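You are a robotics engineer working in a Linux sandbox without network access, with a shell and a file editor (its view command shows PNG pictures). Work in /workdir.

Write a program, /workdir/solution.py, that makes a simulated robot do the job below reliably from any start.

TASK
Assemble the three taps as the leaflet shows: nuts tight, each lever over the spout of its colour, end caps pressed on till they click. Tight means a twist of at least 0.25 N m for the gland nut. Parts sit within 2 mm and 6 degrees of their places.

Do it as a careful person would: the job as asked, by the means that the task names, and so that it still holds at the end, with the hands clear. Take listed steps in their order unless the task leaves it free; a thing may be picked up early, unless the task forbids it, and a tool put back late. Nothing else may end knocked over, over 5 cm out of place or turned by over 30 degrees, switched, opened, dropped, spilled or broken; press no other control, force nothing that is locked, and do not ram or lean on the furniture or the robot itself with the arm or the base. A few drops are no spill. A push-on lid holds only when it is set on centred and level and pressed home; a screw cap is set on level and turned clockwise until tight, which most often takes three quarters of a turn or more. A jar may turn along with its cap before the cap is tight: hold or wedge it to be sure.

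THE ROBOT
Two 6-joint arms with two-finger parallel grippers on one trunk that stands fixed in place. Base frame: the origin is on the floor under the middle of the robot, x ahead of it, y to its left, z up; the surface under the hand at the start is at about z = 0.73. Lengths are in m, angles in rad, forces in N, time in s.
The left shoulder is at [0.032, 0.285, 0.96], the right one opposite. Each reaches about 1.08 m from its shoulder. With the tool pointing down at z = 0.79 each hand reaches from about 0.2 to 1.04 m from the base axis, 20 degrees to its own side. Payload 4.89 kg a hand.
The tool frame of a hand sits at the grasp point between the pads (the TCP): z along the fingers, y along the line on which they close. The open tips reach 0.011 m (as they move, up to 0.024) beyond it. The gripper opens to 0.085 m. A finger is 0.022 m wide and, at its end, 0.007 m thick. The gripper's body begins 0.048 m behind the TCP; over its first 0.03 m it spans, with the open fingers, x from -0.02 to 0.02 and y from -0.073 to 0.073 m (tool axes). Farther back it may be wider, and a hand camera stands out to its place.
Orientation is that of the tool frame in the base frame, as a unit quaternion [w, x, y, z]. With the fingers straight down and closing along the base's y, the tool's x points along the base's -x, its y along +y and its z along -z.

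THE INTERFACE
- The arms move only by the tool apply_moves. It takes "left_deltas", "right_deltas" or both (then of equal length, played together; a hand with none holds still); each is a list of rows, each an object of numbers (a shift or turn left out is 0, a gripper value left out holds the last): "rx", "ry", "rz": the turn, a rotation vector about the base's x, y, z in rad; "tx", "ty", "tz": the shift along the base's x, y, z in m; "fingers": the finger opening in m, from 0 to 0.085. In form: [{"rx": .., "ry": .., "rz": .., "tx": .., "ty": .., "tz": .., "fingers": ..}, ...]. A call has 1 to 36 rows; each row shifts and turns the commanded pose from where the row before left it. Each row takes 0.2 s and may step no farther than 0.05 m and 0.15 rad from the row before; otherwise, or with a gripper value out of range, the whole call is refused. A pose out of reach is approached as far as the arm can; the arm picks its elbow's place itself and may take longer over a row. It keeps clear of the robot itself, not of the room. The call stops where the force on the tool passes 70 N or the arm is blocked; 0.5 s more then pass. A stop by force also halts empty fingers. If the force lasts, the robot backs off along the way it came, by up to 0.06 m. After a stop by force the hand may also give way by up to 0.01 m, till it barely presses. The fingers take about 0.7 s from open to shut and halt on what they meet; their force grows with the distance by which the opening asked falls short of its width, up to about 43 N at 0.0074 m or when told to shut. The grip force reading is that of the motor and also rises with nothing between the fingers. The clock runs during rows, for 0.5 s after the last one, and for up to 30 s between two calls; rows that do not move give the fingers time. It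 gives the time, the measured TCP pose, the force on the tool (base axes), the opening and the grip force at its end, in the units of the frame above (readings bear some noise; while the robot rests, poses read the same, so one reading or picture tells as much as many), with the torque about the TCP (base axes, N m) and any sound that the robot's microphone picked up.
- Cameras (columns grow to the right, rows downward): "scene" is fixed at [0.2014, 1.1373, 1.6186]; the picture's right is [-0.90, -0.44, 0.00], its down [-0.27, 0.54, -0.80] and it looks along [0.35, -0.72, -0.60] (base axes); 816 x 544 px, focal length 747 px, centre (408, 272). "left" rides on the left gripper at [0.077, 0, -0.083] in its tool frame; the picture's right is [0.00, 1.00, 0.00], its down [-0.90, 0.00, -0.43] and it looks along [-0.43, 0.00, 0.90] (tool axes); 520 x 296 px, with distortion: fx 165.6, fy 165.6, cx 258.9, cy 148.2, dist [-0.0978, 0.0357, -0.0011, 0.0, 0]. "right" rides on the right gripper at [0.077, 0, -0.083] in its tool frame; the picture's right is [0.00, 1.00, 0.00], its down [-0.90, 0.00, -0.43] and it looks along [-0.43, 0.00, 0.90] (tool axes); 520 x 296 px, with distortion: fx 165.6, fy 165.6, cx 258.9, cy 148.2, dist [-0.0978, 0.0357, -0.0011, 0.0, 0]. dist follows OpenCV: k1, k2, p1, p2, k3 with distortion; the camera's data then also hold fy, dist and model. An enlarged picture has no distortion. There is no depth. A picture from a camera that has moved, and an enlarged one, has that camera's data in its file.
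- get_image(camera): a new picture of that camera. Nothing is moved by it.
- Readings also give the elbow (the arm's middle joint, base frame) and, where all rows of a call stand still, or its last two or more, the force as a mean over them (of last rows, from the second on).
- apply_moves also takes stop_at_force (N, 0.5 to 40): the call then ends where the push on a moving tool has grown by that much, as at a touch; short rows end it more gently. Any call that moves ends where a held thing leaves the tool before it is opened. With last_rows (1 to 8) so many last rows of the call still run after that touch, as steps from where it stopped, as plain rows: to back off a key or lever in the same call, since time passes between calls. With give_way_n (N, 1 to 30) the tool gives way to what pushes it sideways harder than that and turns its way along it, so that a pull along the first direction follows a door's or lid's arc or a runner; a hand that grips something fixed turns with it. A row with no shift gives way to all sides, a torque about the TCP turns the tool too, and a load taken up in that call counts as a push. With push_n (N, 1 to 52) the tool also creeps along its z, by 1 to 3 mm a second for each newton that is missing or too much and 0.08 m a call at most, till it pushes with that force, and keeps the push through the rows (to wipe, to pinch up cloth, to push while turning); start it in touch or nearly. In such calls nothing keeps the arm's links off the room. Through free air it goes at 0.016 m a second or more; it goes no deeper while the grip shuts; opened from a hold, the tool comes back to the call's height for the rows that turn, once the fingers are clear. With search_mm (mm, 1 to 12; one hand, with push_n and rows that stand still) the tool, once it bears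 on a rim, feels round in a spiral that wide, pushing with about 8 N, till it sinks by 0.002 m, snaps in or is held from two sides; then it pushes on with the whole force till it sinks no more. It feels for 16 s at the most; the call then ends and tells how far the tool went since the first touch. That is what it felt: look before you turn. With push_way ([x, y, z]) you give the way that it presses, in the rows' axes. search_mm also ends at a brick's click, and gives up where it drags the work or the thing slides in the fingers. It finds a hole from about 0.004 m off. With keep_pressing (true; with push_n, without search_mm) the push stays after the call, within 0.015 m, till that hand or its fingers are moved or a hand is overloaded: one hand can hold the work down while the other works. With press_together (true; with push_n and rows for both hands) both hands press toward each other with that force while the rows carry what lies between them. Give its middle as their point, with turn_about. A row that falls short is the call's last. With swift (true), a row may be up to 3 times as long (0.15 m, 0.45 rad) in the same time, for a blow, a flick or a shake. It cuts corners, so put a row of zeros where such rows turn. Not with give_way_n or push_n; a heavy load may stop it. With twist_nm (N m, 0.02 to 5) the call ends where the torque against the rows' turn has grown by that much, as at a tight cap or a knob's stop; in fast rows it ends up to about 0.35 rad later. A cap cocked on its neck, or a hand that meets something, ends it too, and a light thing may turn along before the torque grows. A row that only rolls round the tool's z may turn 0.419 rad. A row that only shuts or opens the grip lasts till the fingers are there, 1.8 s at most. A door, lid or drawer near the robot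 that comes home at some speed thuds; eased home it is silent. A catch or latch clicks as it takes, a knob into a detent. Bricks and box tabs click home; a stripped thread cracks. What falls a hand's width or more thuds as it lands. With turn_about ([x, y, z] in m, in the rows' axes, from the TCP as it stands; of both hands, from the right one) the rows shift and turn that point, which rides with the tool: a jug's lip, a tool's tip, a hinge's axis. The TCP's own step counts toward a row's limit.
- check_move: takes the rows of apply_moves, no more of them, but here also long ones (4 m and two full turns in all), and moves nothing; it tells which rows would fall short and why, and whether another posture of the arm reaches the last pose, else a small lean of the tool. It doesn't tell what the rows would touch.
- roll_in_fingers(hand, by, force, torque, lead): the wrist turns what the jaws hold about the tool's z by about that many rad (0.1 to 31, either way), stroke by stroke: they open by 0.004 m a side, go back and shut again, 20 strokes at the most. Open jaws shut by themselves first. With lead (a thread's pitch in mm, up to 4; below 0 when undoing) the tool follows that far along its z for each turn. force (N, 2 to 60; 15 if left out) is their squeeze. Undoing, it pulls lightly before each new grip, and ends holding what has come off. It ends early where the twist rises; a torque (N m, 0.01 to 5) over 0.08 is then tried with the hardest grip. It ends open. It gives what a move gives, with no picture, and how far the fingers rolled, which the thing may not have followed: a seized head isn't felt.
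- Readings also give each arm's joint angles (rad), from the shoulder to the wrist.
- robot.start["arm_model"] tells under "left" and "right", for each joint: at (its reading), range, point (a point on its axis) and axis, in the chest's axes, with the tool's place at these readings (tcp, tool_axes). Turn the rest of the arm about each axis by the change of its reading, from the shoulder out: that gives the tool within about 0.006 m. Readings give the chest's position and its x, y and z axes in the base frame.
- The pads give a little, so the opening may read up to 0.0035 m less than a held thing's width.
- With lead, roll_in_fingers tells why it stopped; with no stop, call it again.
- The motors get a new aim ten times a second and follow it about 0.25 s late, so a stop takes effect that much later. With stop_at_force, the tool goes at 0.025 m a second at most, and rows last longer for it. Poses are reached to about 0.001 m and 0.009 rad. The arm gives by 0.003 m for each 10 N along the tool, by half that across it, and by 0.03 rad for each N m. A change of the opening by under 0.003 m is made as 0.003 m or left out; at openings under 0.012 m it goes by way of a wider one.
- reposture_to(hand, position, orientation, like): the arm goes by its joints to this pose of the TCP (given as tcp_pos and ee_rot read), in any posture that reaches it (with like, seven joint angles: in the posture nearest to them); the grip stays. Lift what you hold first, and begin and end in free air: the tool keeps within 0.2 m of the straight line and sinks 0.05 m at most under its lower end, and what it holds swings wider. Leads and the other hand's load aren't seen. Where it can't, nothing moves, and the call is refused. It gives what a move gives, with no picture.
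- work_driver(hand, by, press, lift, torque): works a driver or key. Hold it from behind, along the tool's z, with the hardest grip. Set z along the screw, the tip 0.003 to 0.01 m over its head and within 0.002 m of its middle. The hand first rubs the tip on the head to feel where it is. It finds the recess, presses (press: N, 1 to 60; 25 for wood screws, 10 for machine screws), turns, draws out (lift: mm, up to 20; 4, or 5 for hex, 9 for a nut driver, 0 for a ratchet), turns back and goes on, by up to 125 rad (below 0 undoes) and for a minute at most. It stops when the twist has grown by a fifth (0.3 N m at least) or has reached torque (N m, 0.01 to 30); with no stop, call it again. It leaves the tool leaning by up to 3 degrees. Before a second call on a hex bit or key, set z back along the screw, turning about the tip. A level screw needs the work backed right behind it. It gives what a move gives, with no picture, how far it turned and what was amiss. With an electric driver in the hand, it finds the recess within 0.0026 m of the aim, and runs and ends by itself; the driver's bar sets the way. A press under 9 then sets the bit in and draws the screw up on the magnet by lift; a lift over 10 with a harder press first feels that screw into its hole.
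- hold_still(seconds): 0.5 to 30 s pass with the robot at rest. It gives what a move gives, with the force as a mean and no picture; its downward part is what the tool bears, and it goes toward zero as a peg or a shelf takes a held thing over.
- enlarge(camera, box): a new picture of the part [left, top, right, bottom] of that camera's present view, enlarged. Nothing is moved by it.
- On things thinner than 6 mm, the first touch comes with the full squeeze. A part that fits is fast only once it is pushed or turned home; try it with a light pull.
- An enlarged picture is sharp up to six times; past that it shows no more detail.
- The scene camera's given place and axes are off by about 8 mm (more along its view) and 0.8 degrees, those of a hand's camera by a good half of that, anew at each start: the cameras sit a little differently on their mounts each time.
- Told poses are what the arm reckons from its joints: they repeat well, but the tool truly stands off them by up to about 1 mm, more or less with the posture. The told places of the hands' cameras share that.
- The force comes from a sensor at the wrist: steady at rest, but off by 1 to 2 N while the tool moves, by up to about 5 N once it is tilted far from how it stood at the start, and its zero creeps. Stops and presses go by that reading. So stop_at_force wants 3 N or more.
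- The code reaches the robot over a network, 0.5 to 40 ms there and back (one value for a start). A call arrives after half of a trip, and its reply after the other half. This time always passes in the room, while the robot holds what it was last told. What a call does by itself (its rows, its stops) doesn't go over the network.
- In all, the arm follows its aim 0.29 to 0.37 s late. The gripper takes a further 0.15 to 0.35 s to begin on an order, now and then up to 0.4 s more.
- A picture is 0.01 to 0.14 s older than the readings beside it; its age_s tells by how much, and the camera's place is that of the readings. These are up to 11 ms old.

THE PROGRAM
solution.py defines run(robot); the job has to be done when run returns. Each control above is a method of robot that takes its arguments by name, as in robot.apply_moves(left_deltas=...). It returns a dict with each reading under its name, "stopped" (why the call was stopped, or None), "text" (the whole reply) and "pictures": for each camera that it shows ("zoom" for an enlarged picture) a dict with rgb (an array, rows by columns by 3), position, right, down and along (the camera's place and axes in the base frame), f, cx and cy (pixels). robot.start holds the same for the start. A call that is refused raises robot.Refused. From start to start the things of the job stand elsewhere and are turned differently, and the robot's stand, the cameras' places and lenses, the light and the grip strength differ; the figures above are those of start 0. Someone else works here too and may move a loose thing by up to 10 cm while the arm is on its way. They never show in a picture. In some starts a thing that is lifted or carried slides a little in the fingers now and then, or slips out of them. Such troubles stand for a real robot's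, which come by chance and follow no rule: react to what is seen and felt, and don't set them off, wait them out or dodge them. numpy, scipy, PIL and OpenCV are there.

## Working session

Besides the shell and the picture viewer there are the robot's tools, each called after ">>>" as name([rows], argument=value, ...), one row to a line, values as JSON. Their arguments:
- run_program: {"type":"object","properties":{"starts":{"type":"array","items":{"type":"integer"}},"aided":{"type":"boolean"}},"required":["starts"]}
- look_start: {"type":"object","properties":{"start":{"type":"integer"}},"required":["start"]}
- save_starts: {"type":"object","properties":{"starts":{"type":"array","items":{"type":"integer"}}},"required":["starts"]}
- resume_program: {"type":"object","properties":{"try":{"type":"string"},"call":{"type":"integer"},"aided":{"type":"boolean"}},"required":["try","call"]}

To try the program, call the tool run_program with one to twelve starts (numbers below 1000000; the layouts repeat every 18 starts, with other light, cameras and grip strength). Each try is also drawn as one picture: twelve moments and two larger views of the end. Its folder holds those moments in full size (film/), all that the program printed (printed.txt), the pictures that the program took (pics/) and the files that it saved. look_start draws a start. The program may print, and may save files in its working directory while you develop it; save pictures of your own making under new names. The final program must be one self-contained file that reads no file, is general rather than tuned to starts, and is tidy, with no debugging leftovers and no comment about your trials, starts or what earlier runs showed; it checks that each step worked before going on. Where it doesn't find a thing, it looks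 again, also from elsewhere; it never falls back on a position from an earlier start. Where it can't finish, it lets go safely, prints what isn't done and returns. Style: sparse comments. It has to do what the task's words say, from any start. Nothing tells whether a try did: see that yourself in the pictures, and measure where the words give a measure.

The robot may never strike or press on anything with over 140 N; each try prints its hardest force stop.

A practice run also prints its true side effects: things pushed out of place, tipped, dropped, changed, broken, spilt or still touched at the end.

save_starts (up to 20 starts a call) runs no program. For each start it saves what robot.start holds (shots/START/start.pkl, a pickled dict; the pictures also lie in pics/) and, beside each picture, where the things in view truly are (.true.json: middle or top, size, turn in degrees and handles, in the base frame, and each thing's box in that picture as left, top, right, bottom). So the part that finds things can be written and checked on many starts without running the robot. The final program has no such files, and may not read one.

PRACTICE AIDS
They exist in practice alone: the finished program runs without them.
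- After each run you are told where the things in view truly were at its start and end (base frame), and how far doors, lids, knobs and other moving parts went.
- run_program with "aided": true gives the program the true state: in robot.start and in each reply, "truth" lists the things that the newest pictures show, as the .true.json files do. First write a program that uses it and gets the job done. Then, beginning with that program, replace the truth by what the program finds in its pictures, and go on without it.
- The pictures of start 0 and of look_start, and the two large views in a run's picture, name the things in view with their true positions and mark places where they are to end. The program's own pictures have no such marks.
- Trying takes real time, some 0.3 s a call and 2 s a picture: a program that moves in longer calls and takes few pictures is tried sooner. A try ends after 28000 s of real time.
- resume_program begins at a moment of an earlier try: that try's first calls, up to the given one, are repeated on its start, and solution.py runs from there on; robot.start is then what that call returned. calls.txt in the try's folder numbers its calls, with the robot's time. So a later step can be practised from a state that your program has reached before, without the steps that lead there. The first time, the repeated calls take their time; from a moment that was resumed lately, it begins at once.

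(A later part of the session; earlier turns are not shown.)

```bash
cd /workdir; cat src/10_geometry.py src/20_vision.py src/30_shapes.py
```

```text
import contextlib
import functools
import itertools
import math
import re
from collections import namedtuple

import cv2
import numpy as np
from scipy.optimize import least_squares
from scipy.spatial import KDTree
from scipy.spatial.transform import Rotation

MM = 0.001
DEG = math.pi / 180
UP = np.array([0.0, 0.0, 1.0])


class Trouble(Exception):
    """A step did not work."""


class Missing(Trouble):
    """A thing has to be looked for, round the points that follow the message or else everywhere."""


# ---------------------------------------------------------------- poses (4 x 4)

def pose(place=(0, 0, 0), axes=None):
    T = np.eye(4)
    T[:3, 3] = place
    if axes is not None:
        T[:3, :3] = axes
    return T


def turn(vector):
    return cv2.Rodrigues(np.array(vector, float))[0]


def turn_vector(axes):
    return Rotation.from_matrix(axes[:3, :3]).as_rotvec()


def spin(angle):
    return turn([0, 0, angle])


def carry(T, points):
    return np.asarray(points, float) @ T[:3, :3].T + T[:3, 3]


def shifted(T, by):
    return pose(T[:3, 3] + by, T[:3, :3])


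def turned(T, axes, about):
    return pose(about + axes @ (T[:3, 3] - about), axes @ T[:3, :3])


def along(angle):
    return np.array([math.cos(angle), math.sin(angle), 0.0])


def heading(vector):
    return math.atan2(vector[1], vector[0])


def wrapped(angle, period=2 * math.pi):
    return (angle + period / 2) % period - period / 2


def between(a, b):
    return math.atan2(np.linalg.norm(np.cross(a, b)), a @ b)


def aligning(a, b):
    """The shortest turn that takes direction a to direction b."""
    axis = np.cross(a, b)
    return turn(axis * between(a, b) / max(np.linalg.norm(axis), 1e-12))


def apart(a, b):
    return math.hypot(a[0] - b[0], a[1] - b[1])


def downward(facing, lean=0.0):
    """Tool axes: the camera looks out along `facing`, and the fingers lean that way by `lean`."""
    return spin(facing) @ turn([0, -lean, 0]) @ np.diag([-1.0, 1.0, -1.0])


def frame(y, z):
    """Axes with this y, and with z as near to the given one as that allows."""
    x = np.cross(y, z)
    x, y = x / np.linalg.norm(x), y / np.linalg.norm(y)
    return np.array([x, y, np.cross(x, y)]).T


def facing_of(tool):
    return heading(-tool[:3, 0])


def inverse(T):
    return np.linalg.inv(T)


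# ---------------------------------------------------------------- pictures and edge fitting

class View:
    """An enlarged picture and its camera, corrected by the measured error of the mount."""

    def __init__(self, picture, mount, camera=np.eye(4)):
        self.rgb = picture["rgb"].astype(np.float32)
        self.smooth = cv2.GaussianBlur(self.rgb, (0, 0), 0.8)
        self.size = np.array(self.rgb.shape[1::-1])
        self.f = picture["f"]
        self.centre = np.array([picture["cx"], picture["cy"]]) - 0.5
        self.told = camera_pose(picture)
        self.tool = self.told @ inverse(camera)
        self.hiders = []
        self.fields = {}
        self.mount = mount
        self.remount(mount)

    def remount(self, mount):
        T = self.told @ pose(mount[:3], turn(mount[3:]))
        self.eye, self.axes = T[:3, 3], T[:3, :3]

    def pixel(self, points):
        q = (points - self.eye) @ self.axes
        return q[..., :2] / np.maximum(q[..., 2:], 1e-3) * self.f + self.centre

    def ray(self, uv):
        xy = (uv - self.centre) / self.f
        return np.concatenate([xy, np.ones_like(xy[..., :1])], -1) @ self.axes.T

    def on_level(self, uv, z):
        ray = self.ray(uv)
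        return self.eye + ray * (z - self.eye[2]) / np.minimum(ray[..., 2:], -1e-3)

    def scale(self, point):
        """Pixels to the metre at that point."""
        return self.f / max((point - self.eye) @ self.axes[:, 2], 1e-3)

    def shows(self, uv, margin=3):
        return ((uv > margin) & (uv < self.size - 1 - margin)).all(-1)

    def sample(self, uv):
        uv = uv.astype(np.float32)
        return cv2.remap(self.smooth, uv[..., 0], uv[..., 1], cv2.INTER_LINEAR, borderMode=cv2.BORDER_REPLICATE)

    def field(self, shrink):
        if shrink not in self.fields:
            size = self.size // shrink
            whole = self.rgb[:size[1] * shrink, :size[0] * shrink]
            self.fields[shrink] = edge_field(cv2.resize(whole, tuple(size), interpolation=cv2.INTER_AREA))
        return self.fields[shrink]

    def edginess(self, uv, normals):
        u, v = np.rint(uv).astype(int).T
        return (self.field(1)[v, u] * doubled(normals)).real

    def trace(self, shape, T):
        """The shape's edges in sight: their points, pixels and unit normals in the picture."""
        points, ways = shape.edges(T, self.eye)
        uv = self.pixel(points)
        step = self.pixel(points + 1e-4 * ways) - uv
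        length = np.linalg.norm(step, axis=1)
        keep = self.shows(uv) & (length > 0.3e-4 * self.scale(T[:3, 3]))
        keep[keep] = unhidden(points[keep], self.eye, self.hiders)
        return points[keep], uv[keep], step[keep][:, ::-1] * [1, -1] / length[keep, None]


def unhidden(points, eye, hiders):
    seen = np.ones(len(points), bool)
    for shape, T in hiders:
        seen &= ~shape.hides(carry(inverse(T), points), carry(inverse(T), eye))
    return seen


def camera_pose(picture):
    axes = np.array([picture["right"], picture["down"], picture["along"]]).T
    return pose(picture["position"], Rotation.from_matrix(axes).as_matrix())


def edge_field(image, valid=None):
    """Complex picture: the size is near 1 on a clear edge, the angle twice that of its normal."""
    image = cv2.GaussianBlur(image, (0, 0), 0.8)
    slope = (cv2.Sobel(image, -1, 1, 0) + 1j * cv2.Sobel(image, -1, 0, 1)) / 8
    square, energy = (slope * slope).sum(2), (np.abs(slope) ** 2).sum(2)
    parts = cv2.GaussianBlur(np.dstack([square.real, square.imag, energy]).astype(np.float32), (0, 0), 0.8)
    grain = np.percentile(parts[..., 2] if valid is None else parts[..., 2][valid], 35)
    floor = 2.5 * grain + 0.3 + 0.15 * cv2.GaussianBlur(parts[..., 2], (0, 0), 3)
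    return ((parts[..., 0] + 1j * parts[..., 1]) / (parts[..., 2] + floor)).astype(np.complex64)


def doubled(normals):
    return ((normals[:, 0] - 1j * normals[:, 1]) ** 2).astype(np.complex64)


def agreement(shape, T, views):
    """How much of the shape's edges the pictures show, from about 0 to 1."""
    shown = [view.edginess(*view.trace(shape, T)[1:]) for view in views]
    return shape.handicap(T) * sum(map(np.sum, shown)) / sum(max(len(edges), shape.least) for edges in shown)


def showing_through(shape, T, views, cover):
    """The same for just those edges that the cover, a shape with its pose, would hide."""
    shown = []
    for view in views:
        points, uv, normals = view.trace(shape, T)
        shown += [*view.edginess(uv, normals)[~unhidden(points, view.eye, [cover])]]
    return sum(shown) / max(len(shown), 10)


def slide(shape, T, view, reach):
    """The best shift of the shape across the picture: its score and the pixel of the shape's origin."""
    scale = view.scale(T[:3, 3])
    shrink = max(1, round(scale * 0.55 * MM))
    field = view.field(shrink)
    _, uv, normals = view.trace(shape, T)
    origin = view.pixel(T[:3, 3])
    if len(uv) < shape.least / 2:
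        return 0.0, origin
    stride = 1 + len(uv) // 160
    u, v = np.rint((uv[::stride] + 0.5) / shrink - 0.5).astype(int).T
    span = math.ceil(reach * scale / shrink)
    windows = np.lib.stride_tricks.sliding_window_view(np.pad(field, span + 1), (2 * span + 1,) * 2)
    scores = np.tensordot(doubled(normals[::stride]), windows[v + 1, u + 1], 1).real
    row, column = np.unravel_index(scores.argmax(), scores.shape)
    return scores.max() / max(len(u), shape.least / stride), origin + shrink * np.array([column - span, row - span])


def nearest_edges(view, uv, normals, span):
    """For each point, the distance along its normal to the likeliest edge, and that edge's weight."""
    steps = np.arange(-span - 2, span + 3)
    line = uv[:, None] + steps[:, None] * normals[:, None]
    sideways = normals[:, None, ::-1] * [1, -1]
    colours = sum(view.sample(line + k * sideways) for k in (-3, -1.5, 0, 1.5, 3)) / 5
    slope = np.linalg.norm(colours[:, 2:] - colours[:, :-2], axis=2) / 2
    before, at, after = slope[:, :-2], slope[:, 1:-1], slope[:, 2:]
    merit = np.sqrt(at) * ((at >= before) & (at > after)) * np.exp(-0.7 * (steps[2:-2] / span) ** 2)
    pick = np.arange(len(uv)), merit.argmax(1)
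    fraction = 0.5 * (before[pick] - after[pick]) / np.minimum(before[pick] - 2 * at[pick] + after[pick], -1e-6)
    weight = (merit[pick] > 0) * at[pick] ** 2 / (at[pick] ** 2 + 9)
    return steps[2:-2][pick[1]] + np.clip(fraction, -0.5, 0.5), weight


def refine(shape, T, views, play, prior):
    """Draws the shape onto the edges. `play` is the spread round `prior`, in shifts and turns of its own axes."""
    for span in (1.0, 0.8, 0.6, 0.5, 0.4, 0.3, 0.3, 0.3):
        rows, gaps, weights = [], [], []
        for view in views:
            points, uv, normals = view.trace(shape, T)
            if not len(uv):
                continue
            scale = view.scale(T[:3, 3])
            gap, weight = nearest_edges(view, uv, normals, max(2, round(span * MM * scale)))
            q = (points - view.eye) @ view.axes
            pull = np.c_[normals, -(normals * q[:, :2]).sum(1) / q[:, 2]] * view.f / q[:, 2:] @ view.axes.T
            rows.append(np.c_[pull @ T[:3, :3], np.cross(points - T[:3, 3], pull) @ T[:3, :3]])
            gaps.append(gap)
            weights.append(weight)
        if not rows:
            break
        rows, gaps, weights = np.vstack(rows), np.concatenate(gaps), np.concatenate(weights)
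        offset = inverse(T) @ prior
        back = np.r_[offset[:3, 3], turn_vector(offset)]
        stiffness = np.diag(1 / np.square(play))
        step = np.zeros(6)
        for softness in (12, 6, 3):
            w = 0.1 * weights / (1 + ((gaps - rows @ step) / (softness * span * 0.7)) ** 2)
            step = np.linalg.solve(rows.T @ (rows * w[:, None]) + stiffness, rows.T @ (w * gaps) + stiffness @ back)
        T = T @ pose(step[:3], turn(step[3:]))
    return T


def locate(shape, guesses, views, reach, play, tries=4):
    """Searches within `reach` of each guessed pose; gives the best pose and its agreement."""
    starts = []
    for guess in guesses:
        normal = guess[:3, :3] @ np.diag(np.square(0.5 * MM / np.array(play[:3]))) @ guess[:3, :3].T
        score, target = 0.0, normal @ guess[:3, 3]
        for view in views:
            share, uv = slide(shape, guess, view, reach)
            ray = view.ray(uv) / np.linalg.norm(view.ray(uv))
            across = np.eye(3) - np.outer(ray, ray)
            score, normal, target = score + share, normal + across, target + across @ view.eye
        starts.append((score * shape.handicap(guess), pose(np.linalg.solve(normal, target), guess[:3, :3]), guess))
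    starts.sort(key=lambda start: -start[0])
    fits = [refine(shape, T, views, play, guess) for _, T, guess in starts[:tries]]
    scores = [agreement(shape, T, views) for T in fits]
    return fits[int(np.argmax(scores))], max(scores)


class MountFit:
    """Solves for the error of a camera's mount, and for the places of the marks that it sees from many sides."""

    def __init__(self, marks, mount):
        self.marks, self.mount, self.views, self.sights = marks, mount.copy(), [], []
        self.places = self.guessed = np.array([T[:3, 3] for _, T in marks])

    def misfit(self, x):
        errors = [x[:6] / np.r_[0.003, 0.003, 0.006, [0.5 * DEG] * 3], (x[6:] - self.guessed.ravel()) / 0.015]
        for index, view, uv in self.sights:
            view.remount(x[:6])
            place = x[6:].reshape(-1, 3)[index]
            error = (view.pixel(place) - uv) / view.scale(place) / (0.25 * MM)
            errors.append(error / (1 + error @ error / 16) ** 0.25)
        return np.concatenate(errors)

    def add(self, views, reach=0.015):
        for index, view in views:
            view.remount(self.mount)
            (shape, T), ray = self.marks[index], self.places[index] - view.eye
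            guesses = [pose(view.eye + ray * (1 + further / np.linalg.norm(ray)), T[:3, :3])
                       for further in np.linspace(-1.2, 1.2, 7) * reach]
            T, score = locate(shape, guesses, [view], reach, [0.02] * 3 + [0.01] * 3, 3)
            if score > 0.35:
                self.sights.append((index, view, view.pixel(T[:3, 3])))
        self.views += views
        x = least_squares(self.misfit, np.r_[self.mount, self.places.ravel()], x_scale=MM).x
        self.mount, self.places = x[:6], x[6:].reshape(-1, 3)

    def holds(self):
        """Goes through all the views once more; tells whether they agree."""
        views, self.views, self.sights = self.views, [], []
        self.add(views, 0.0015)
        errors = np.abs(self.misfit(np.r_[self.mount, self.places.ravel()])[6 + self.places.size:])
        return len(self.sights) >= 4 * len(self.marks) and np.percentile(errors, 80) < 2

# ---------------------------------------------------------------- the things' shapes (given in mm)

class Shape:
    """Edges to look for, and the solids that can hide them.

    tubes: (inner radius, outer radius, z0, z1); blocks: (x0, x1, y0, y1, z0, z1);
    lines: polylines; walls: (radius, z0, z1), whose outline depends on the view.
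    """

    def __init__(self, tubes=(), blocks=(), lines=(), walls=()):
        self.tubes = np.array(tubes, float).reshape(-1, 4) * MM
        self.blocks = np.array(blocks, float).reshape(-1, 3, 2) * MM
        self.walls = np.array(walls, float).reshape(-1, 3) * MM
        self.points, self.ways = np.zeros((2, 0, 3))
        for line in lines:
            for a, b in itertools.pairwise(np.array(line, float)):
                length = np.linalg.norm(b - a)
                count = max(1, round(length))
                shares = (np.arange(count)[:, None] + 0.5) / count
                self.points = np.r_[self.points, (a + shares * (b - a)) * MM]
                self.ways = np.r_[self.ways, [(b - a) / length] * count]
        self.least = max(20, len(self.points) // 4)

    def under(self, other, z):
        """This shape with another one standing on it, its foot at height z."""
        both = Shape()
        both.tubes = np.r_[self.tubes, other.tubes + [0, 0, z, z]]
        both.blocks = np.r_[self.blocks, other.blocks + z * UP[:, None]]
        both.walls = np.r_[self.walls, other.walls + [0, z, z]]
        both.points, both.ways = np.r_[self.points, other.points + z * UP], np.r_[self.ways, other.ways]
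        both.least = other.least
        return both

    def handicap(self, T):
        """An upturned nut or collar shows fewer edges and is the easier fit, so it has to fit clearly better."""
        return 0.86 if T[2, 2] < -0.5 and self is not CAP else 1.0

    def hides(self, points, eye):
        """Whether the solids lie between each point and the eye, all in the shape's axes."""
        rays = eye - points
        rays /= np.linalg.norm(rays, axis=1)[:, None]
        hidden = np.zeros(len(points), bool)
        skin = 0.25 * MM
        with np.errstate(divide="ignore", invalid="ignore"):
            for block in self.blocks:
                ends = np.sort((block + [skin, -skin] - points[..., None]) / rays[..., None], 2)
                hidden |= np.maximum(ends[..., 0].max(1), 0) < ends[..., 1].min(1)
            flat = (rays[:, :2] ** 2).sum(1)
            nearest = -(points[:, :2] * rays[:, :2]).sum(1) / flat
            for inner, outer, z0, z1 in self.tubes:
                ends = np.sort((np.array([z0 + skin, z1 - skin]) - points[:, 2:]) / rays[:, 2:], 1)
                ends[:, 0] = np.maximum(ends[:, 0], 0)
                ranges = np.c_[ends, np.clip(nearest, ends[:, 0], ends[:, 1])]
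                radii = np.linalg.norm(points[:, None, :2] + ranges[..., None] * rays[:, None, :2], axis=2)
                hidden |= (ends[:, 0] < ends[:, 1]) & (radii.min(1) < outer - skin) & (radii.max(1) > inner + skin)
        return hidden

    def edges(self, T, eye):
        eye = carry(inverse(T), eye)
        points, ways = [self.points], [self.ways]
        for radius, z0, z1 in self.walls:
            if math.hypot(*eye[:2]) > 1.5 * radius:
                heights = np.arange(z0 + MM / 2, z1, MM)[:, None]
                for side in (-1, 1):
                    angle = heading(eye) + side * math.acos(radius / math.hypot(*eye[:2]))
                    points.append(radius * along(angle) + heights * UP)
                    ways.append(np.tile(UP, (len(heights), 1)))
        points, ways = np.vstack(points), np.vstack(ways)
        seen = ~self.hides(points, eye)
        return carry(T, points[seen]), ways[seen] @ T[:3, :3].T


def arc(radius, z, first=0.0, last=360.0, centre=(0, 0)):
    angles = np.radians(np.linspace(first, last, 2 + round(abs(last - first) * DEG * radius)))
    return np.c_[centre[0] + radius * np.cos(angles), centre[1] + radius * np.sin(angles), np.full_like(angles, z)]


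def rectangle(x0, x1, y0, y1, z):
    return [(x0, y0, z), (x1, y0, z), (x1, y1, z), (x0, y1, z), (x0, y0, z)]


def lever_outline(z):
    half = np.r_[[(0, 13.4, z)], arc(6.1, z, 90, 0, (7.3, 7.3)), arc(2.8, z, 0, -90, (10.6, -10.7)),
                 [(7.5, -13.5, z)], arc(5.5, z, 0, -90, (2, -46.6)), [(0, -52.1, z)]]
    return [half, half * [-1, 1, 1]]


SIGNS = (-1, 1)
SPINDLE = ([arc(7.9, 50), arc(7.1, 51.3), rectangle(-3.8, 3.8, -3.8, 3.8, 64.9), arc(2, 72.7)]
           + [[(3.8 * a, 3.8 * b, 51.3), (3.8 * a, 3.8 * b, 64.9)] for a in SIGNS for b in SIGNS])
LUGS = ([[(12 * a, -2.3, z), (15.6 * a, -2.3, z), (15.6 * a, 2.3, z), (12 * a, 2.3, z)]
         for a in SIGNS for z in (21.5, 25.7)]
        + [[(15.6 * a, 2.3 * b, 21.5), (15.6 * a, 2.3 * b, 25.7)] for a in SIGNS for b in SIGNS])
RING_EDGES = [arc(14.5, 0.4), arc(14.5, 7.3), arc(9.6, 7.8), arc(8.7, 6.7), arc(8.7, 0.8)]

# Each part has its origin in the middle of its foot; the lever's is under its socket, with the handle along -y.
CARTRIDGE = Shape(tubes=[(0, 11.8, 0, 26.2), (0, 7.9, 26, 50.5), (0, 2.8, 64.5, 72.4)],
                  blocks=[(-3.8, 3.8, -3.8, 3.8, 50, 64.9), (-15.6, 15.6, -2.3, 2.3, 21.5, 25.7)],
                  lines=[arc(11.8, 0), arc(11.8, 26.2), arc(7.9, 26.3)] + SPINDLE + LUGS,
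                  walls=[(11.8, 0, 26), (7.9, 26.5, 50), (2.8, 65, 71)])
RING = Shape(tubes=[(8.9, 14.5, 0, 7.6)], walls=[(14.5, 0.5, 7)], lines=RING_EDGES)
NUT = Shape(tubes=[(8.9, 21.2, 16.5, 20), (17, 21.4, 0, 17)], walls=[(21.7, 0.5, 17)],
            lines=[arc(21.1, 19.8), arc(8.9, 19.8), arc(21.6, 0.4), arc(17, 0)])
COLLAR = Shape(tubes=[(8.6, 19, 0, 8), (8.6, 14.9, 7, 11)], walls=[(19, 0.5, 7.5)],
               lines=[arc(8.6, 11), arc(14.9, 11), arc(19, 7.9), arc(19, 0), arc(8.8, 0)])
LEVER = Shape(blocks=[(-13.4, 13.4, -10.7, 7.3, 0, 13.3), (-11.4, 11.4, -13, 11.4, 0, 13.3),
                      (-7.5, 7.5, -46.6, 13.4, 0, 13.3), (-5.5, 5.5, -51, 0, 0, 13.3)],
              lines=lever_outline(0.3) + lever_outline(13.3))
CAP = Shape(tubes=[(0, 9.5, 0, 9.2), (0, 8, 9, 10.8)], walls=[(9.6, 0.5, 9)],
            lines=[arc(8, 10.8), arc(9.6, 9.2), arc(9.3, 0), arc(4.05, 0)])
# A housing's origin is in the middle of its rim, with the slots along x and the spout along -y.
HOUSING = Shape(tubes=[(13.75, 16.5, -13, 0), (12.6, 19, -60, -13)],
                lines=[arc(r, 0, a + 16, a + 164) for r in (16.5, 13.75) for a in (0, 180)])
# The bar's origin is that of its middle housing; its blocks are the plate, pipe, brackets, housings and spouts.
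BAR = Shape(blocks=[(-165, 165, -76, 44, -88, -79), (-172, 172, -14, 14, -88, -50)]
            + [(x - 8, x + 8, -22, 22, -88, -42) for x in (-140, 140)]
            + [(x - 19, x + 19, -19, 19, -88, -13) for x in (-95, 0, 95)]
            + [(x - 10, x + 10, -70, 0, -70, -28) for x in (-95, 0, 95)])
PLATE = BAR.blocks[0]


def oval_ring(width):
    """The ring, squeezed to this width along y."""
    return Shape(tubes=[(8.9, 13, 0, 7.6)], lines=[edge * [1, width / 0.029, 1] for edge in RING_EDGES])
```

```bash
cd /workdir; cat src/35_parts.py
```

```text
# ---------------------------------------------------------------- the parts

TABLE, MAT_TOP, PLATE_TOP, RIM_TOP = 0.730, 0.7375, 0.7463, 0.8253
PITCH = 0.095
FLIP = turn([math.pi, 0, 0])
ON_SIDE = turn([0, math.pi / 2, 0])


def leanings(*angles):
    return [np.eye(3)] + [turn(angle * DEG * along(k * 45 * DEG)) for angle in angles for k in range(8)]


def headings(axes, count, span=2 * math.pi):
    return [spin(k * span / count) @ axes for k in range(count)]


class Kind:
    """A sort of part, measured in mm.

    width and waist: where the pads hold it; seat: its foot's height over the rim once it is fitted;
    usual: the agreement of a good fit; face: points that show its colour;
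    rests and upsets: the common ways for it to lie, and those after a fall.
    """

    def __init__(self, name, shape, width, waist, seat, usual, face, rests=None, upsets=None):
        self.name, self.shape, self.usual, self.keyed = name, shape, usual, rests is not None
        self.width, self.waist, self.seat, self.face = width * MM, np.array(waist) * MM, seat * MM, np.array(face) * MM
        self.rests = leanings(25) if rests is None else rests
        self.upsets = [FLIP] + headings(ON_SIDE, 16) if upsets is None else upsets
        self.height = shape.points[:, 2].max()
        self.middle = (shape.points.min(0) + shape.points.max(0)) / 2
        self.size = np.linalg.norm(shape.points - self.middle, axis=1).max()

    def hold(self, T):
        """The width between the pads and the point midway between them, for a pose T in the tool's axes."""
        if self.shape is LEVER and abs(T[1, 1]) > 0.7:
            return 0.0655, np.array([0, -0.01935, self.waist.mean()])
        return self.width, self.waist.mean() * UP


KINDS = CARTRIDGES, RINGS, NUTS, COLLARS, LEVERS, CAPS = (
    Kind("cartridge", CARTRIDGE, 15.8, (28.5, 50), -27.3, 0.52, [(0, 0, z) for z in range(44, 64, 3)],
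         headings(np.eye(3), 4, math.pi) + headings(turn([0, 92 * DEG, 0]) @ spin(60 * DEG), 48), []),
    Kind("sealing ring", RING, 28.5, (0, 7.5), 0, 0.74, arc(12, 7.6), upsets=headings(ON_SIDE, 8, math.pi)),
    Kind("gland nut", NUT, 43, (1, 19), -7, 0.8, arc(15, 19.8)),
    Kind("collar", COLLAR, 38, (0, 8), 12.5, 0.7, arc(11.7, 11)),
    Kind("lever", LEVER, 27, (0, 13), 24.7, 0.78, [(x, y, 4) for x in (-5.5, 0, 5.5) for y in range(-45, 10, 5)],
         headings(np.eye(3), 48), headings(ON_SIDE, 48)),
    Kind("end cap", CAP, 19.4, (0, 9), 38.5, 0.9, arc(4, 10.8), upsets=[FLIP]))
STACKS = list(itertools.accumulate(KINDS, lambda stack, kind: stack.under(kind.shape, kind.seat), initial=HOUSING))


class Part:
    """A loose part as the views show it."""

    def __init__(self, kind, T, views):
        self.kind, self.T = kind, T
        self.score = agreement(kind.shape, T, views) / kind.usual
        standing = not kind.keyed and abs(T[2, 2]) < 0.5
        face = colours(views, self.core() + 0.45 * kind.width * UP if standing else carry(T, kind.face))
        around = colours(views, self.middle + arc(kind.size / MM + 6, 0) * MM)
        self.tint = tint(np.median(face, 0))
        self.shade = np.median(face.max(1)) / np.median(around.max(1))
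        self.mottle = np.percentile(np.abs(tint(face) - self.tint).sum(1), 60)
        self.warmth = max(np.percentile(warmth(face), [20, 80]), key=abs)

    @property
    def middle(self):
        return carry(self.T, self.kind.middle)

    @property
    def tilt(self):
        return between(self.T[:3, 2], UP)

    @property
    def colour(self):
        return "orange" if self.warmth > 0.19 else "blue" if self.warmth < -0.12 else "white"

    def looks_right(self):
        brass, green = brassy(self.tint), greenish(self.tint, 0.06)
        if self.kind is LEVERS:
            return self.mottle < 0.15 and not green
        if self.kind in (CARTRIDGES, NUTS):
            return brass
        return not brass and not green and (self.kind is not RINGS or self.shade < 0.8)

    def core(self):
        ends = [[0, 0, 0.007], [0, -0.045, 0.007]] if self.kind is LEVERS else [[0, 0, 0], [0, 0, self.kind.height]]
        return carry(self.T, np.linspace(*ends, 8))

    def shown_by(self, views):
        core = self.core()
        return [view for view in views if view.shows(view.pixel(core), 45).all() and unhidden(core, view.eye, view.hiders).all()]

    def overlaps(self, other):
        gaps = np.linalg.norm(self.core()[:, None, :2] - other.core()[:, :2], axis=2)
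        return gaps.min() < 0.35 * (self.kind.width + other.kind.width)


def colours(views, points):
    return np.vstack([view.sample(view.pixel(points)[None])[0] for view in views]) + 2


def shine(view, middle):
    """How much brighter the top of a cap on its side is than all round it."""
    top = np.percentile(colours([view], middle + np.vstack([arc(r, 6) for r in (1, 3, 5, 7)]) * MM).max(1), 95)
    return (top - np.percentile(colours([view], middle + arc(19, -6) * MM).max(1), 85)) / (top + 10)


def tint(colour):
    """The shares of red, green and blue."""
    return colour / colour.sum(-1, keepdims=True)


def warmth(colour):
    return tint(colour) @ [1, 0, -1]


def greenish(colour, by=0.045):
    return tint(colour)[..., 1] - tint(colour)[..., ::2].max(-1) > by


def brassy(colour):
    return (warmth(colour) > 0.1) & (tint(colour) @ [0, 1, -1] > 0.06)


# ---------------------------------------------------------------- searching from above

STEP = 1.4 * MM


def stencil(shape, T):
    """The shape's edges from above, in layers: the height and the kernel of each."""
    points, ways = shape.edges(T, 0.35 * UP)
    flat = np.linalg.norm(ways[:, :2], axis=1) > 0.7
    points, ways = points[flat], ways[flat]
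    weights = doubled(ways[:, 1::-1] * [1, -1] / np.linalg.norm(ways[:, :2], axis=1)[:, None]) / len(points)
    layer = (points[:, 2].max() - points[:, 2]) // (0.016 if np.ptp(points[:, 2]) > 0.04 else 1)
    half = math.ceil(np.abs(points[:, :2]).max() / STEP) + 1
    layers = []
    for inside in (layer == k for k in set(layer)):
        kernel = np.zeros((2 * half + 1,) * 2, np.complex64)
        np.add.at(kernel, tuple(np.rint(points[inside, 1::-1].T / STEP).astype(int) + half), weights[inside])
        layers.append((points[inside, 2].mean(), np.dstack([kernel.real, -kernel.imag])))
    return T, layers


@functools.cache
def stencils(kind, upset):
    poses = [pose(-axes @ kind.middle * [1, 1, 0] - (kind.shape.points @ axes[2]).min() * UP, axes)
             for axes in (kind.upsets if upset else kind.rests)]
    return [stencil(kind.shape, T) for T in poses]


class Plan:
    """A view redrawn as if from straight above."""

    def __init__(self, view):
        self.view, self.fields = view, {}
        corners = view.on_level(view.size * np.array([[0, 0], [1, 0], [0, 1], [1, 1]]), MAT_TOP)[:, :2]
        middle = view.on_level(view.size / 2, MAT_TOP)[:2]
        corners = np.clip(corners, middle - 0.3, middle + 0.3)
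        self.grid = np.dstack(np.meshgrid(*(np.arange(a, b, STEP) for a, b in zip(corners.min(0), corners.max(0)))))

    def image(self, z):
        uv = self.view.pixel(np.dstack([self.grid, np.full(self.grid.shape[:2], z)]))
        return self.view.sample(uv), self.view.shows(uv)

    def field(self, z):
        level = round(z / 0.004)
        if level not in self.fields:
            image, valid = self.image(level * 0.004)
            field = edge_field(image, valid) * valid
            self.fields[level] = np.dstack([field.real, field.imag])
        return self.fields[level]

    def green(self):
        """The points that the mat covers."""
        image, valid = self.image(MAT_TOP)
        mask = (valid & greenish(cv2.blur(image, (3, 3)) + 4)).astype(np.uint8)
        mask = cv2.morphologyEx(mask, cv2.MORPH_OPEN, np.ones((13, 13)))
        _, labels, stats, _ = cv2.connectedComponentsWithStats(mask)
        return self.grid[(mask > 0) & (stats[labels, cv2.CC_STAT_AREA] > 0.15 * mask.sum())]

    def contrast(self, z, size):
        """How far things of about this radius stand out from their surroundings, which a straight edge does not."""
        image = np.clip(self.image(z)[0], 0, 255).astype(np.uint8)
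        usual = cv2.medianBlur(image, 4 * round(size / STEP) + 1).astype(np.float32)
        return np.abs(image - usual).max(2) / (np.maximum(image, usual).max(2) + 10)

    def patches(self, mask, least, most, allowed):
        """The middles of the mask's compact patches, for a range of areas in square mm."""
        _, _, stats, middles = cv2.connectedComponentsWithStats(mask.astype(np.uint8))
        areas, lengths = stats[:, cv2.CC_STAT_AREA] * (STEP / MM) ** 2, stats[:, 2:4].max(1) * STEP / MM
        cells = [(round(v), round(u)) for u, v in middles[(areas > least) & (areas < most) & (lengths ** 2 < 6 * areas)]]
        return [self.grid[cell] for cell in cells if allowed[cell]]

    def spindles(self, floor, allowed):
        """Poses of standing cartridges, one under each small patch of brass."""
        image, valid = self.image(floor + 0.054)
        return [pose([*place, floor]) for place in self.patches(valid & brassy(cv2.blur(image, (3, 3)) + 2), 80, 900, allowed)]

    def glints(self, floor, allowed):
        """Poses of caps on their sides, which mirror the floor and so show only as small bright patches."""
        image, valid = self.image(floor + 0.016)
        mask = valid & (self.contrast(floor + 0.016, CAPS.size) > 0.2) & ~greenish(image + 2)
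        return [pose(np.r_[place, floor] - ON_SIDE @ CAPS.middle, ON_SIDE) for place in self.patches(mask, 50, 400, allowed)]

    def peaks(self, patterns, floor, count, allowed=True):
        """The likeliest poses of a shape that lies on the floor as one of the stencils shows it."""
        best, which = np.full(self.grid.shape[:2], -1, np.float32), np.zeros(self.grid.shape[:2], int)
        for index, (_, layers) in enumerate(patterns if np.any(allowed) else []):
            heat = 0
            for height, kernel in layers:
                padded = cv2.copyMakeBorder(self.field(floor + height), *[len(kernel) // 2] * 4, cv2.BORDER_CONSTANT)
                heat = heat + cv2.matchTemplate(padded, kernel, cv2.TM_CCORR)
            which[heat > best] = index
            best = np.maximum(best, heat)
        found, best = [], best * allowed
        while len(found) < count and best.max() > 0.17:
            at = np.unravel_index(best.argmax(), best.shape)
            found.append(shifted(patterns[which[at]][0], np.r_[self.grid[at], floor]))
            cv2.circle(best, (int(at[1]), int(at[0])), round(0.016 / STEP), -1, -1)
        return found


class Mat:
    """The mat's rectangle, whose x axis runs across it away from the robot, and the bar on it."""

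    def __init__(self, points):
        self.bar = None
        self.fit(points)

    def fit(self, points):
        centre, _, angle = cv2.minAreaRect(points.astype(np.float32))
        self.T = pose([*centre, MAT_TOP], spin(wrapped(angle * DEG, math.pi / 2)))
        self.half = np.abs((points - centre) @ self.T[:2, :2]).max(0)

    def local(self, points):
        return (points[..., :2] - self.T[:2, 3]) @ self.T[:2, :2]

    def beyond(self, points):
        """How far the points lie outside the mat."""
        return (np.abs(self.local(points)) - self.half).max(-1)

    def floor(self, points):
        level = np.where(self.beyond(points) < 0.002, MAT_TOP, TABLE)
        if self.bar is not None:
            local = (points[..., :2] - self.bar[:2, 3]) @ self.bar[:2, :2]
            level = np.where(((local > PLATE[:2, 0]) & (local < PLATE[:2, 1])).all(-1), PLATE_TOP, level)
        return level

    def rests(self, kind, T):
        """The poses like T in which a part can lie there: level, or sloping off an edge."""
        middle = carry(T, kind.middle)
        if abs(T[2, 2]) > 0.5:
            T = turned(T, aligning(T[:3, 2], UP * np.sign(T[2, 2])), middle)
        low = carry(T, kind.shape.points)[:, 2].min()
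        poses = [shifted(T, (self.floor(middle) - low) * UP)]
        local = self.local(middle)
        for axis in (0, 1):
            if -0.008 < abs(local[axis]) - self.half[axis] < kind.size + 0.004 and not (kind is CARTRIDGES and T[2, 2] > 0.5):
                hinge = np.cross(UP, self.T[:3, axis] * np.sign(local[axis]))
                for slope in (9, 16, 23, 30):
                    sloping = turned(T, turn(hinge * slope * DEG), middle)
                    poses.append(shifted(sloping, (TABLE - carry(sloping, kind.shape.points)[:, 2].min()) * UP))
        return poses


def turnings(kind, T, flips=True):
    """The pose, and those that look much like it from above."""
    middle = carry(T, kind.middle)
    if kind is CARTRIDGES:
        return [T @ pose(axes=axes) for axes in headings(np.eye(3), 12, math.pi)]
    if kind is CAPS and abs(T[2, 2]) < 0.5:
        return [turned(T, axes, middle) for axes in headings(np.eye(3), 24)]
    if flips and kind not in (RINGS, LEVERS) or abs(T[2, 2]) < 0.5:
        return [T, turned(T, turn(math.pi * T[:3, 1]), middle)]
    return [T]


def spot(view, bench):
    """The parts still needed that the view may show; those that fell may also lie on the bar's plate."""
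    plan, parts = Plan(view), []
    for kind in filter(bench.needed, KINDS):
        fallen = kind in bench.fallen
        for floor in [MAT_TOP - 0.002] + [PLATE_TOP] * fallen:
            allowed = bench.vacant(plan.grid, floor, kind.height, view.eye)
            peaks = plan.peaks(stencils(kind, False), floor, 8, allowed)
            if kind is CARTRIDGES:
                peaks += plan.spindles(floor, allowed)
            elif fallen:
                marked = cv2.blur(plan.contrast(floor + 0.01, kind.size), (round(kind.size / STEP),) * 2) > 0.1
                peaks += plan.peaks(stencils(kind, True), floor, 8, allowed & marked)
            for peak in peaks:
                if Part(kind, peak, [view]).looks_right():
                    guesses = [rest for T in turnings(kind, peak, fallen) for rest in bench.mat.rests(kind, T)]
                    play = [0.01, 0.01, 0.002, 0.02, 0.02, 0.1] if peak[2, 2] > 0.5 else [0.004] * 3 + [0.05] * 3
                    parts.append(Part(kind, locate(kind.shape, guesses, [view], 5 * MM, play, 2)[0], [view]))
            for glint in plan.glints(floor, allowed) if kind is CAPS and fallen else []:
                parts.append(Part(kind, bench.mat.rests(kind, glint)[0], [view]))
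                parts[-1].score = 0.54 + 0.4 * shine(view, parts[-1].middle)
    return [part for part in parts if part.score > 0.6 and part.looks_right() and not bench.hides(part.middle, part.middle + UP)]


def cross_checked(part, views):
    """Many edges pass for a small part on its side, so that counts by what all the views of it agree on."""
    views = part.shown_by(views)
    if views:
        T, _ = locate(part.kind.shape, [part.T], views, 3 * MM, [0.003] * 3 + [0.05] * 3)
        part = Part(part.kind, T, views)
    part.score *= 0.85 if len(views) > 1 else 0.7
    return part


def measure(part, views, bench):
    """The part as these close views show it, or None if they do not."""
    kind = part.kind
    guesses = [rest for T in turnings(kind, part.T) for rest in bench.mat.rests(kind, T)]
    if kind is not CARTRIDGES:
        guesses += [turned(guesses[0], axes, part.middle) for axes in leanings(15)[1:]]
    T, _ = locate(kind.shape, guesses + [part.T], views, 0.014, [0.02, 0.02, 0.003, 0.15, 0.15, 0.2], 6)
    if abs(T[2, 2]) > math.cos(4 * DEG):
        level = turned(T, aligning(T[:3, 2], UP * np.sign(T[2, 2])), carry(T, kind.middle))
        T = refine(kind.shape, level, views, [0.02, 0.02, 0.003, 1e-4, 1e-4, 0.2], level)
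    seen = Part(kind, T, views)
    agreed = min(agreement(kind.shape, T, [view]) for view in views) > 0.45 * kind.usual
    return seen if agreed and seen.score > 0.58 and seen.looks_right() else None


def centred(kind, T):
    """A part's pose in the tool's axes, once the pads have drawn it square between them."""
    waist = carry(T, kind.hold(T)[1])
    T = turned(T, aligning(T[:3, 2], T[:3, 2] * [1, 0, 1]), waist)
    if kind is LEVERS:
        across = T[:3, np.abs(T[1, :2]).argmax()]
        T = turned(T, aligning(across, across * [0, 1, 0]), waist)
    elif not kind.keyed:
        T = pose(T[:3, 3], frame(np.array([0.0, 1.0, 0.0]), T[:3, 2]))
    return shifted(T, [0, -waist[1], 0])


def measure_held(kind, held, opening, view):
    """The held part's pose in the tool's axes and its agreement; it may have slid or swung since."""
    shape, tool = oval_ring(opening) if kind is RINGS else kind.shape, view.tool
    play = [0.01, 0.01, 0.0008, 0.02, 0.02, 0.05]
    T, score = locate(shape, [tool @ held], [view], 0.008, play)
    waist = carry(held, kind.hold(held)[1])
    others = [tool @ shifted(turned(held, turn([0, swing * DEG, 0]), waist), slip * MM * UP)
              for swing in (0, 5, -5, 10, -10, 17, -17, 26, -26) for slip in (0, 2.5, -2.5, 5, 8)]
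    other, other_score = locate(shape, others[1:], [view], 0.012, play, 6)
    if other_score > score + 0.04:
        T, score = other, other_score
    return inverse(tool) @ T, score


def rough_mat(picture):
    """The mat as the scene camera shows it."""
    plan = Plan(View(picture, np.zeros(6)))
    plan.grid = np.dstack(np.meshgrid(np.arange(0.3, 1.25, STEP), np.arange(-0.95, 0.95, STEP)))
    return Mat(plan.green())
```

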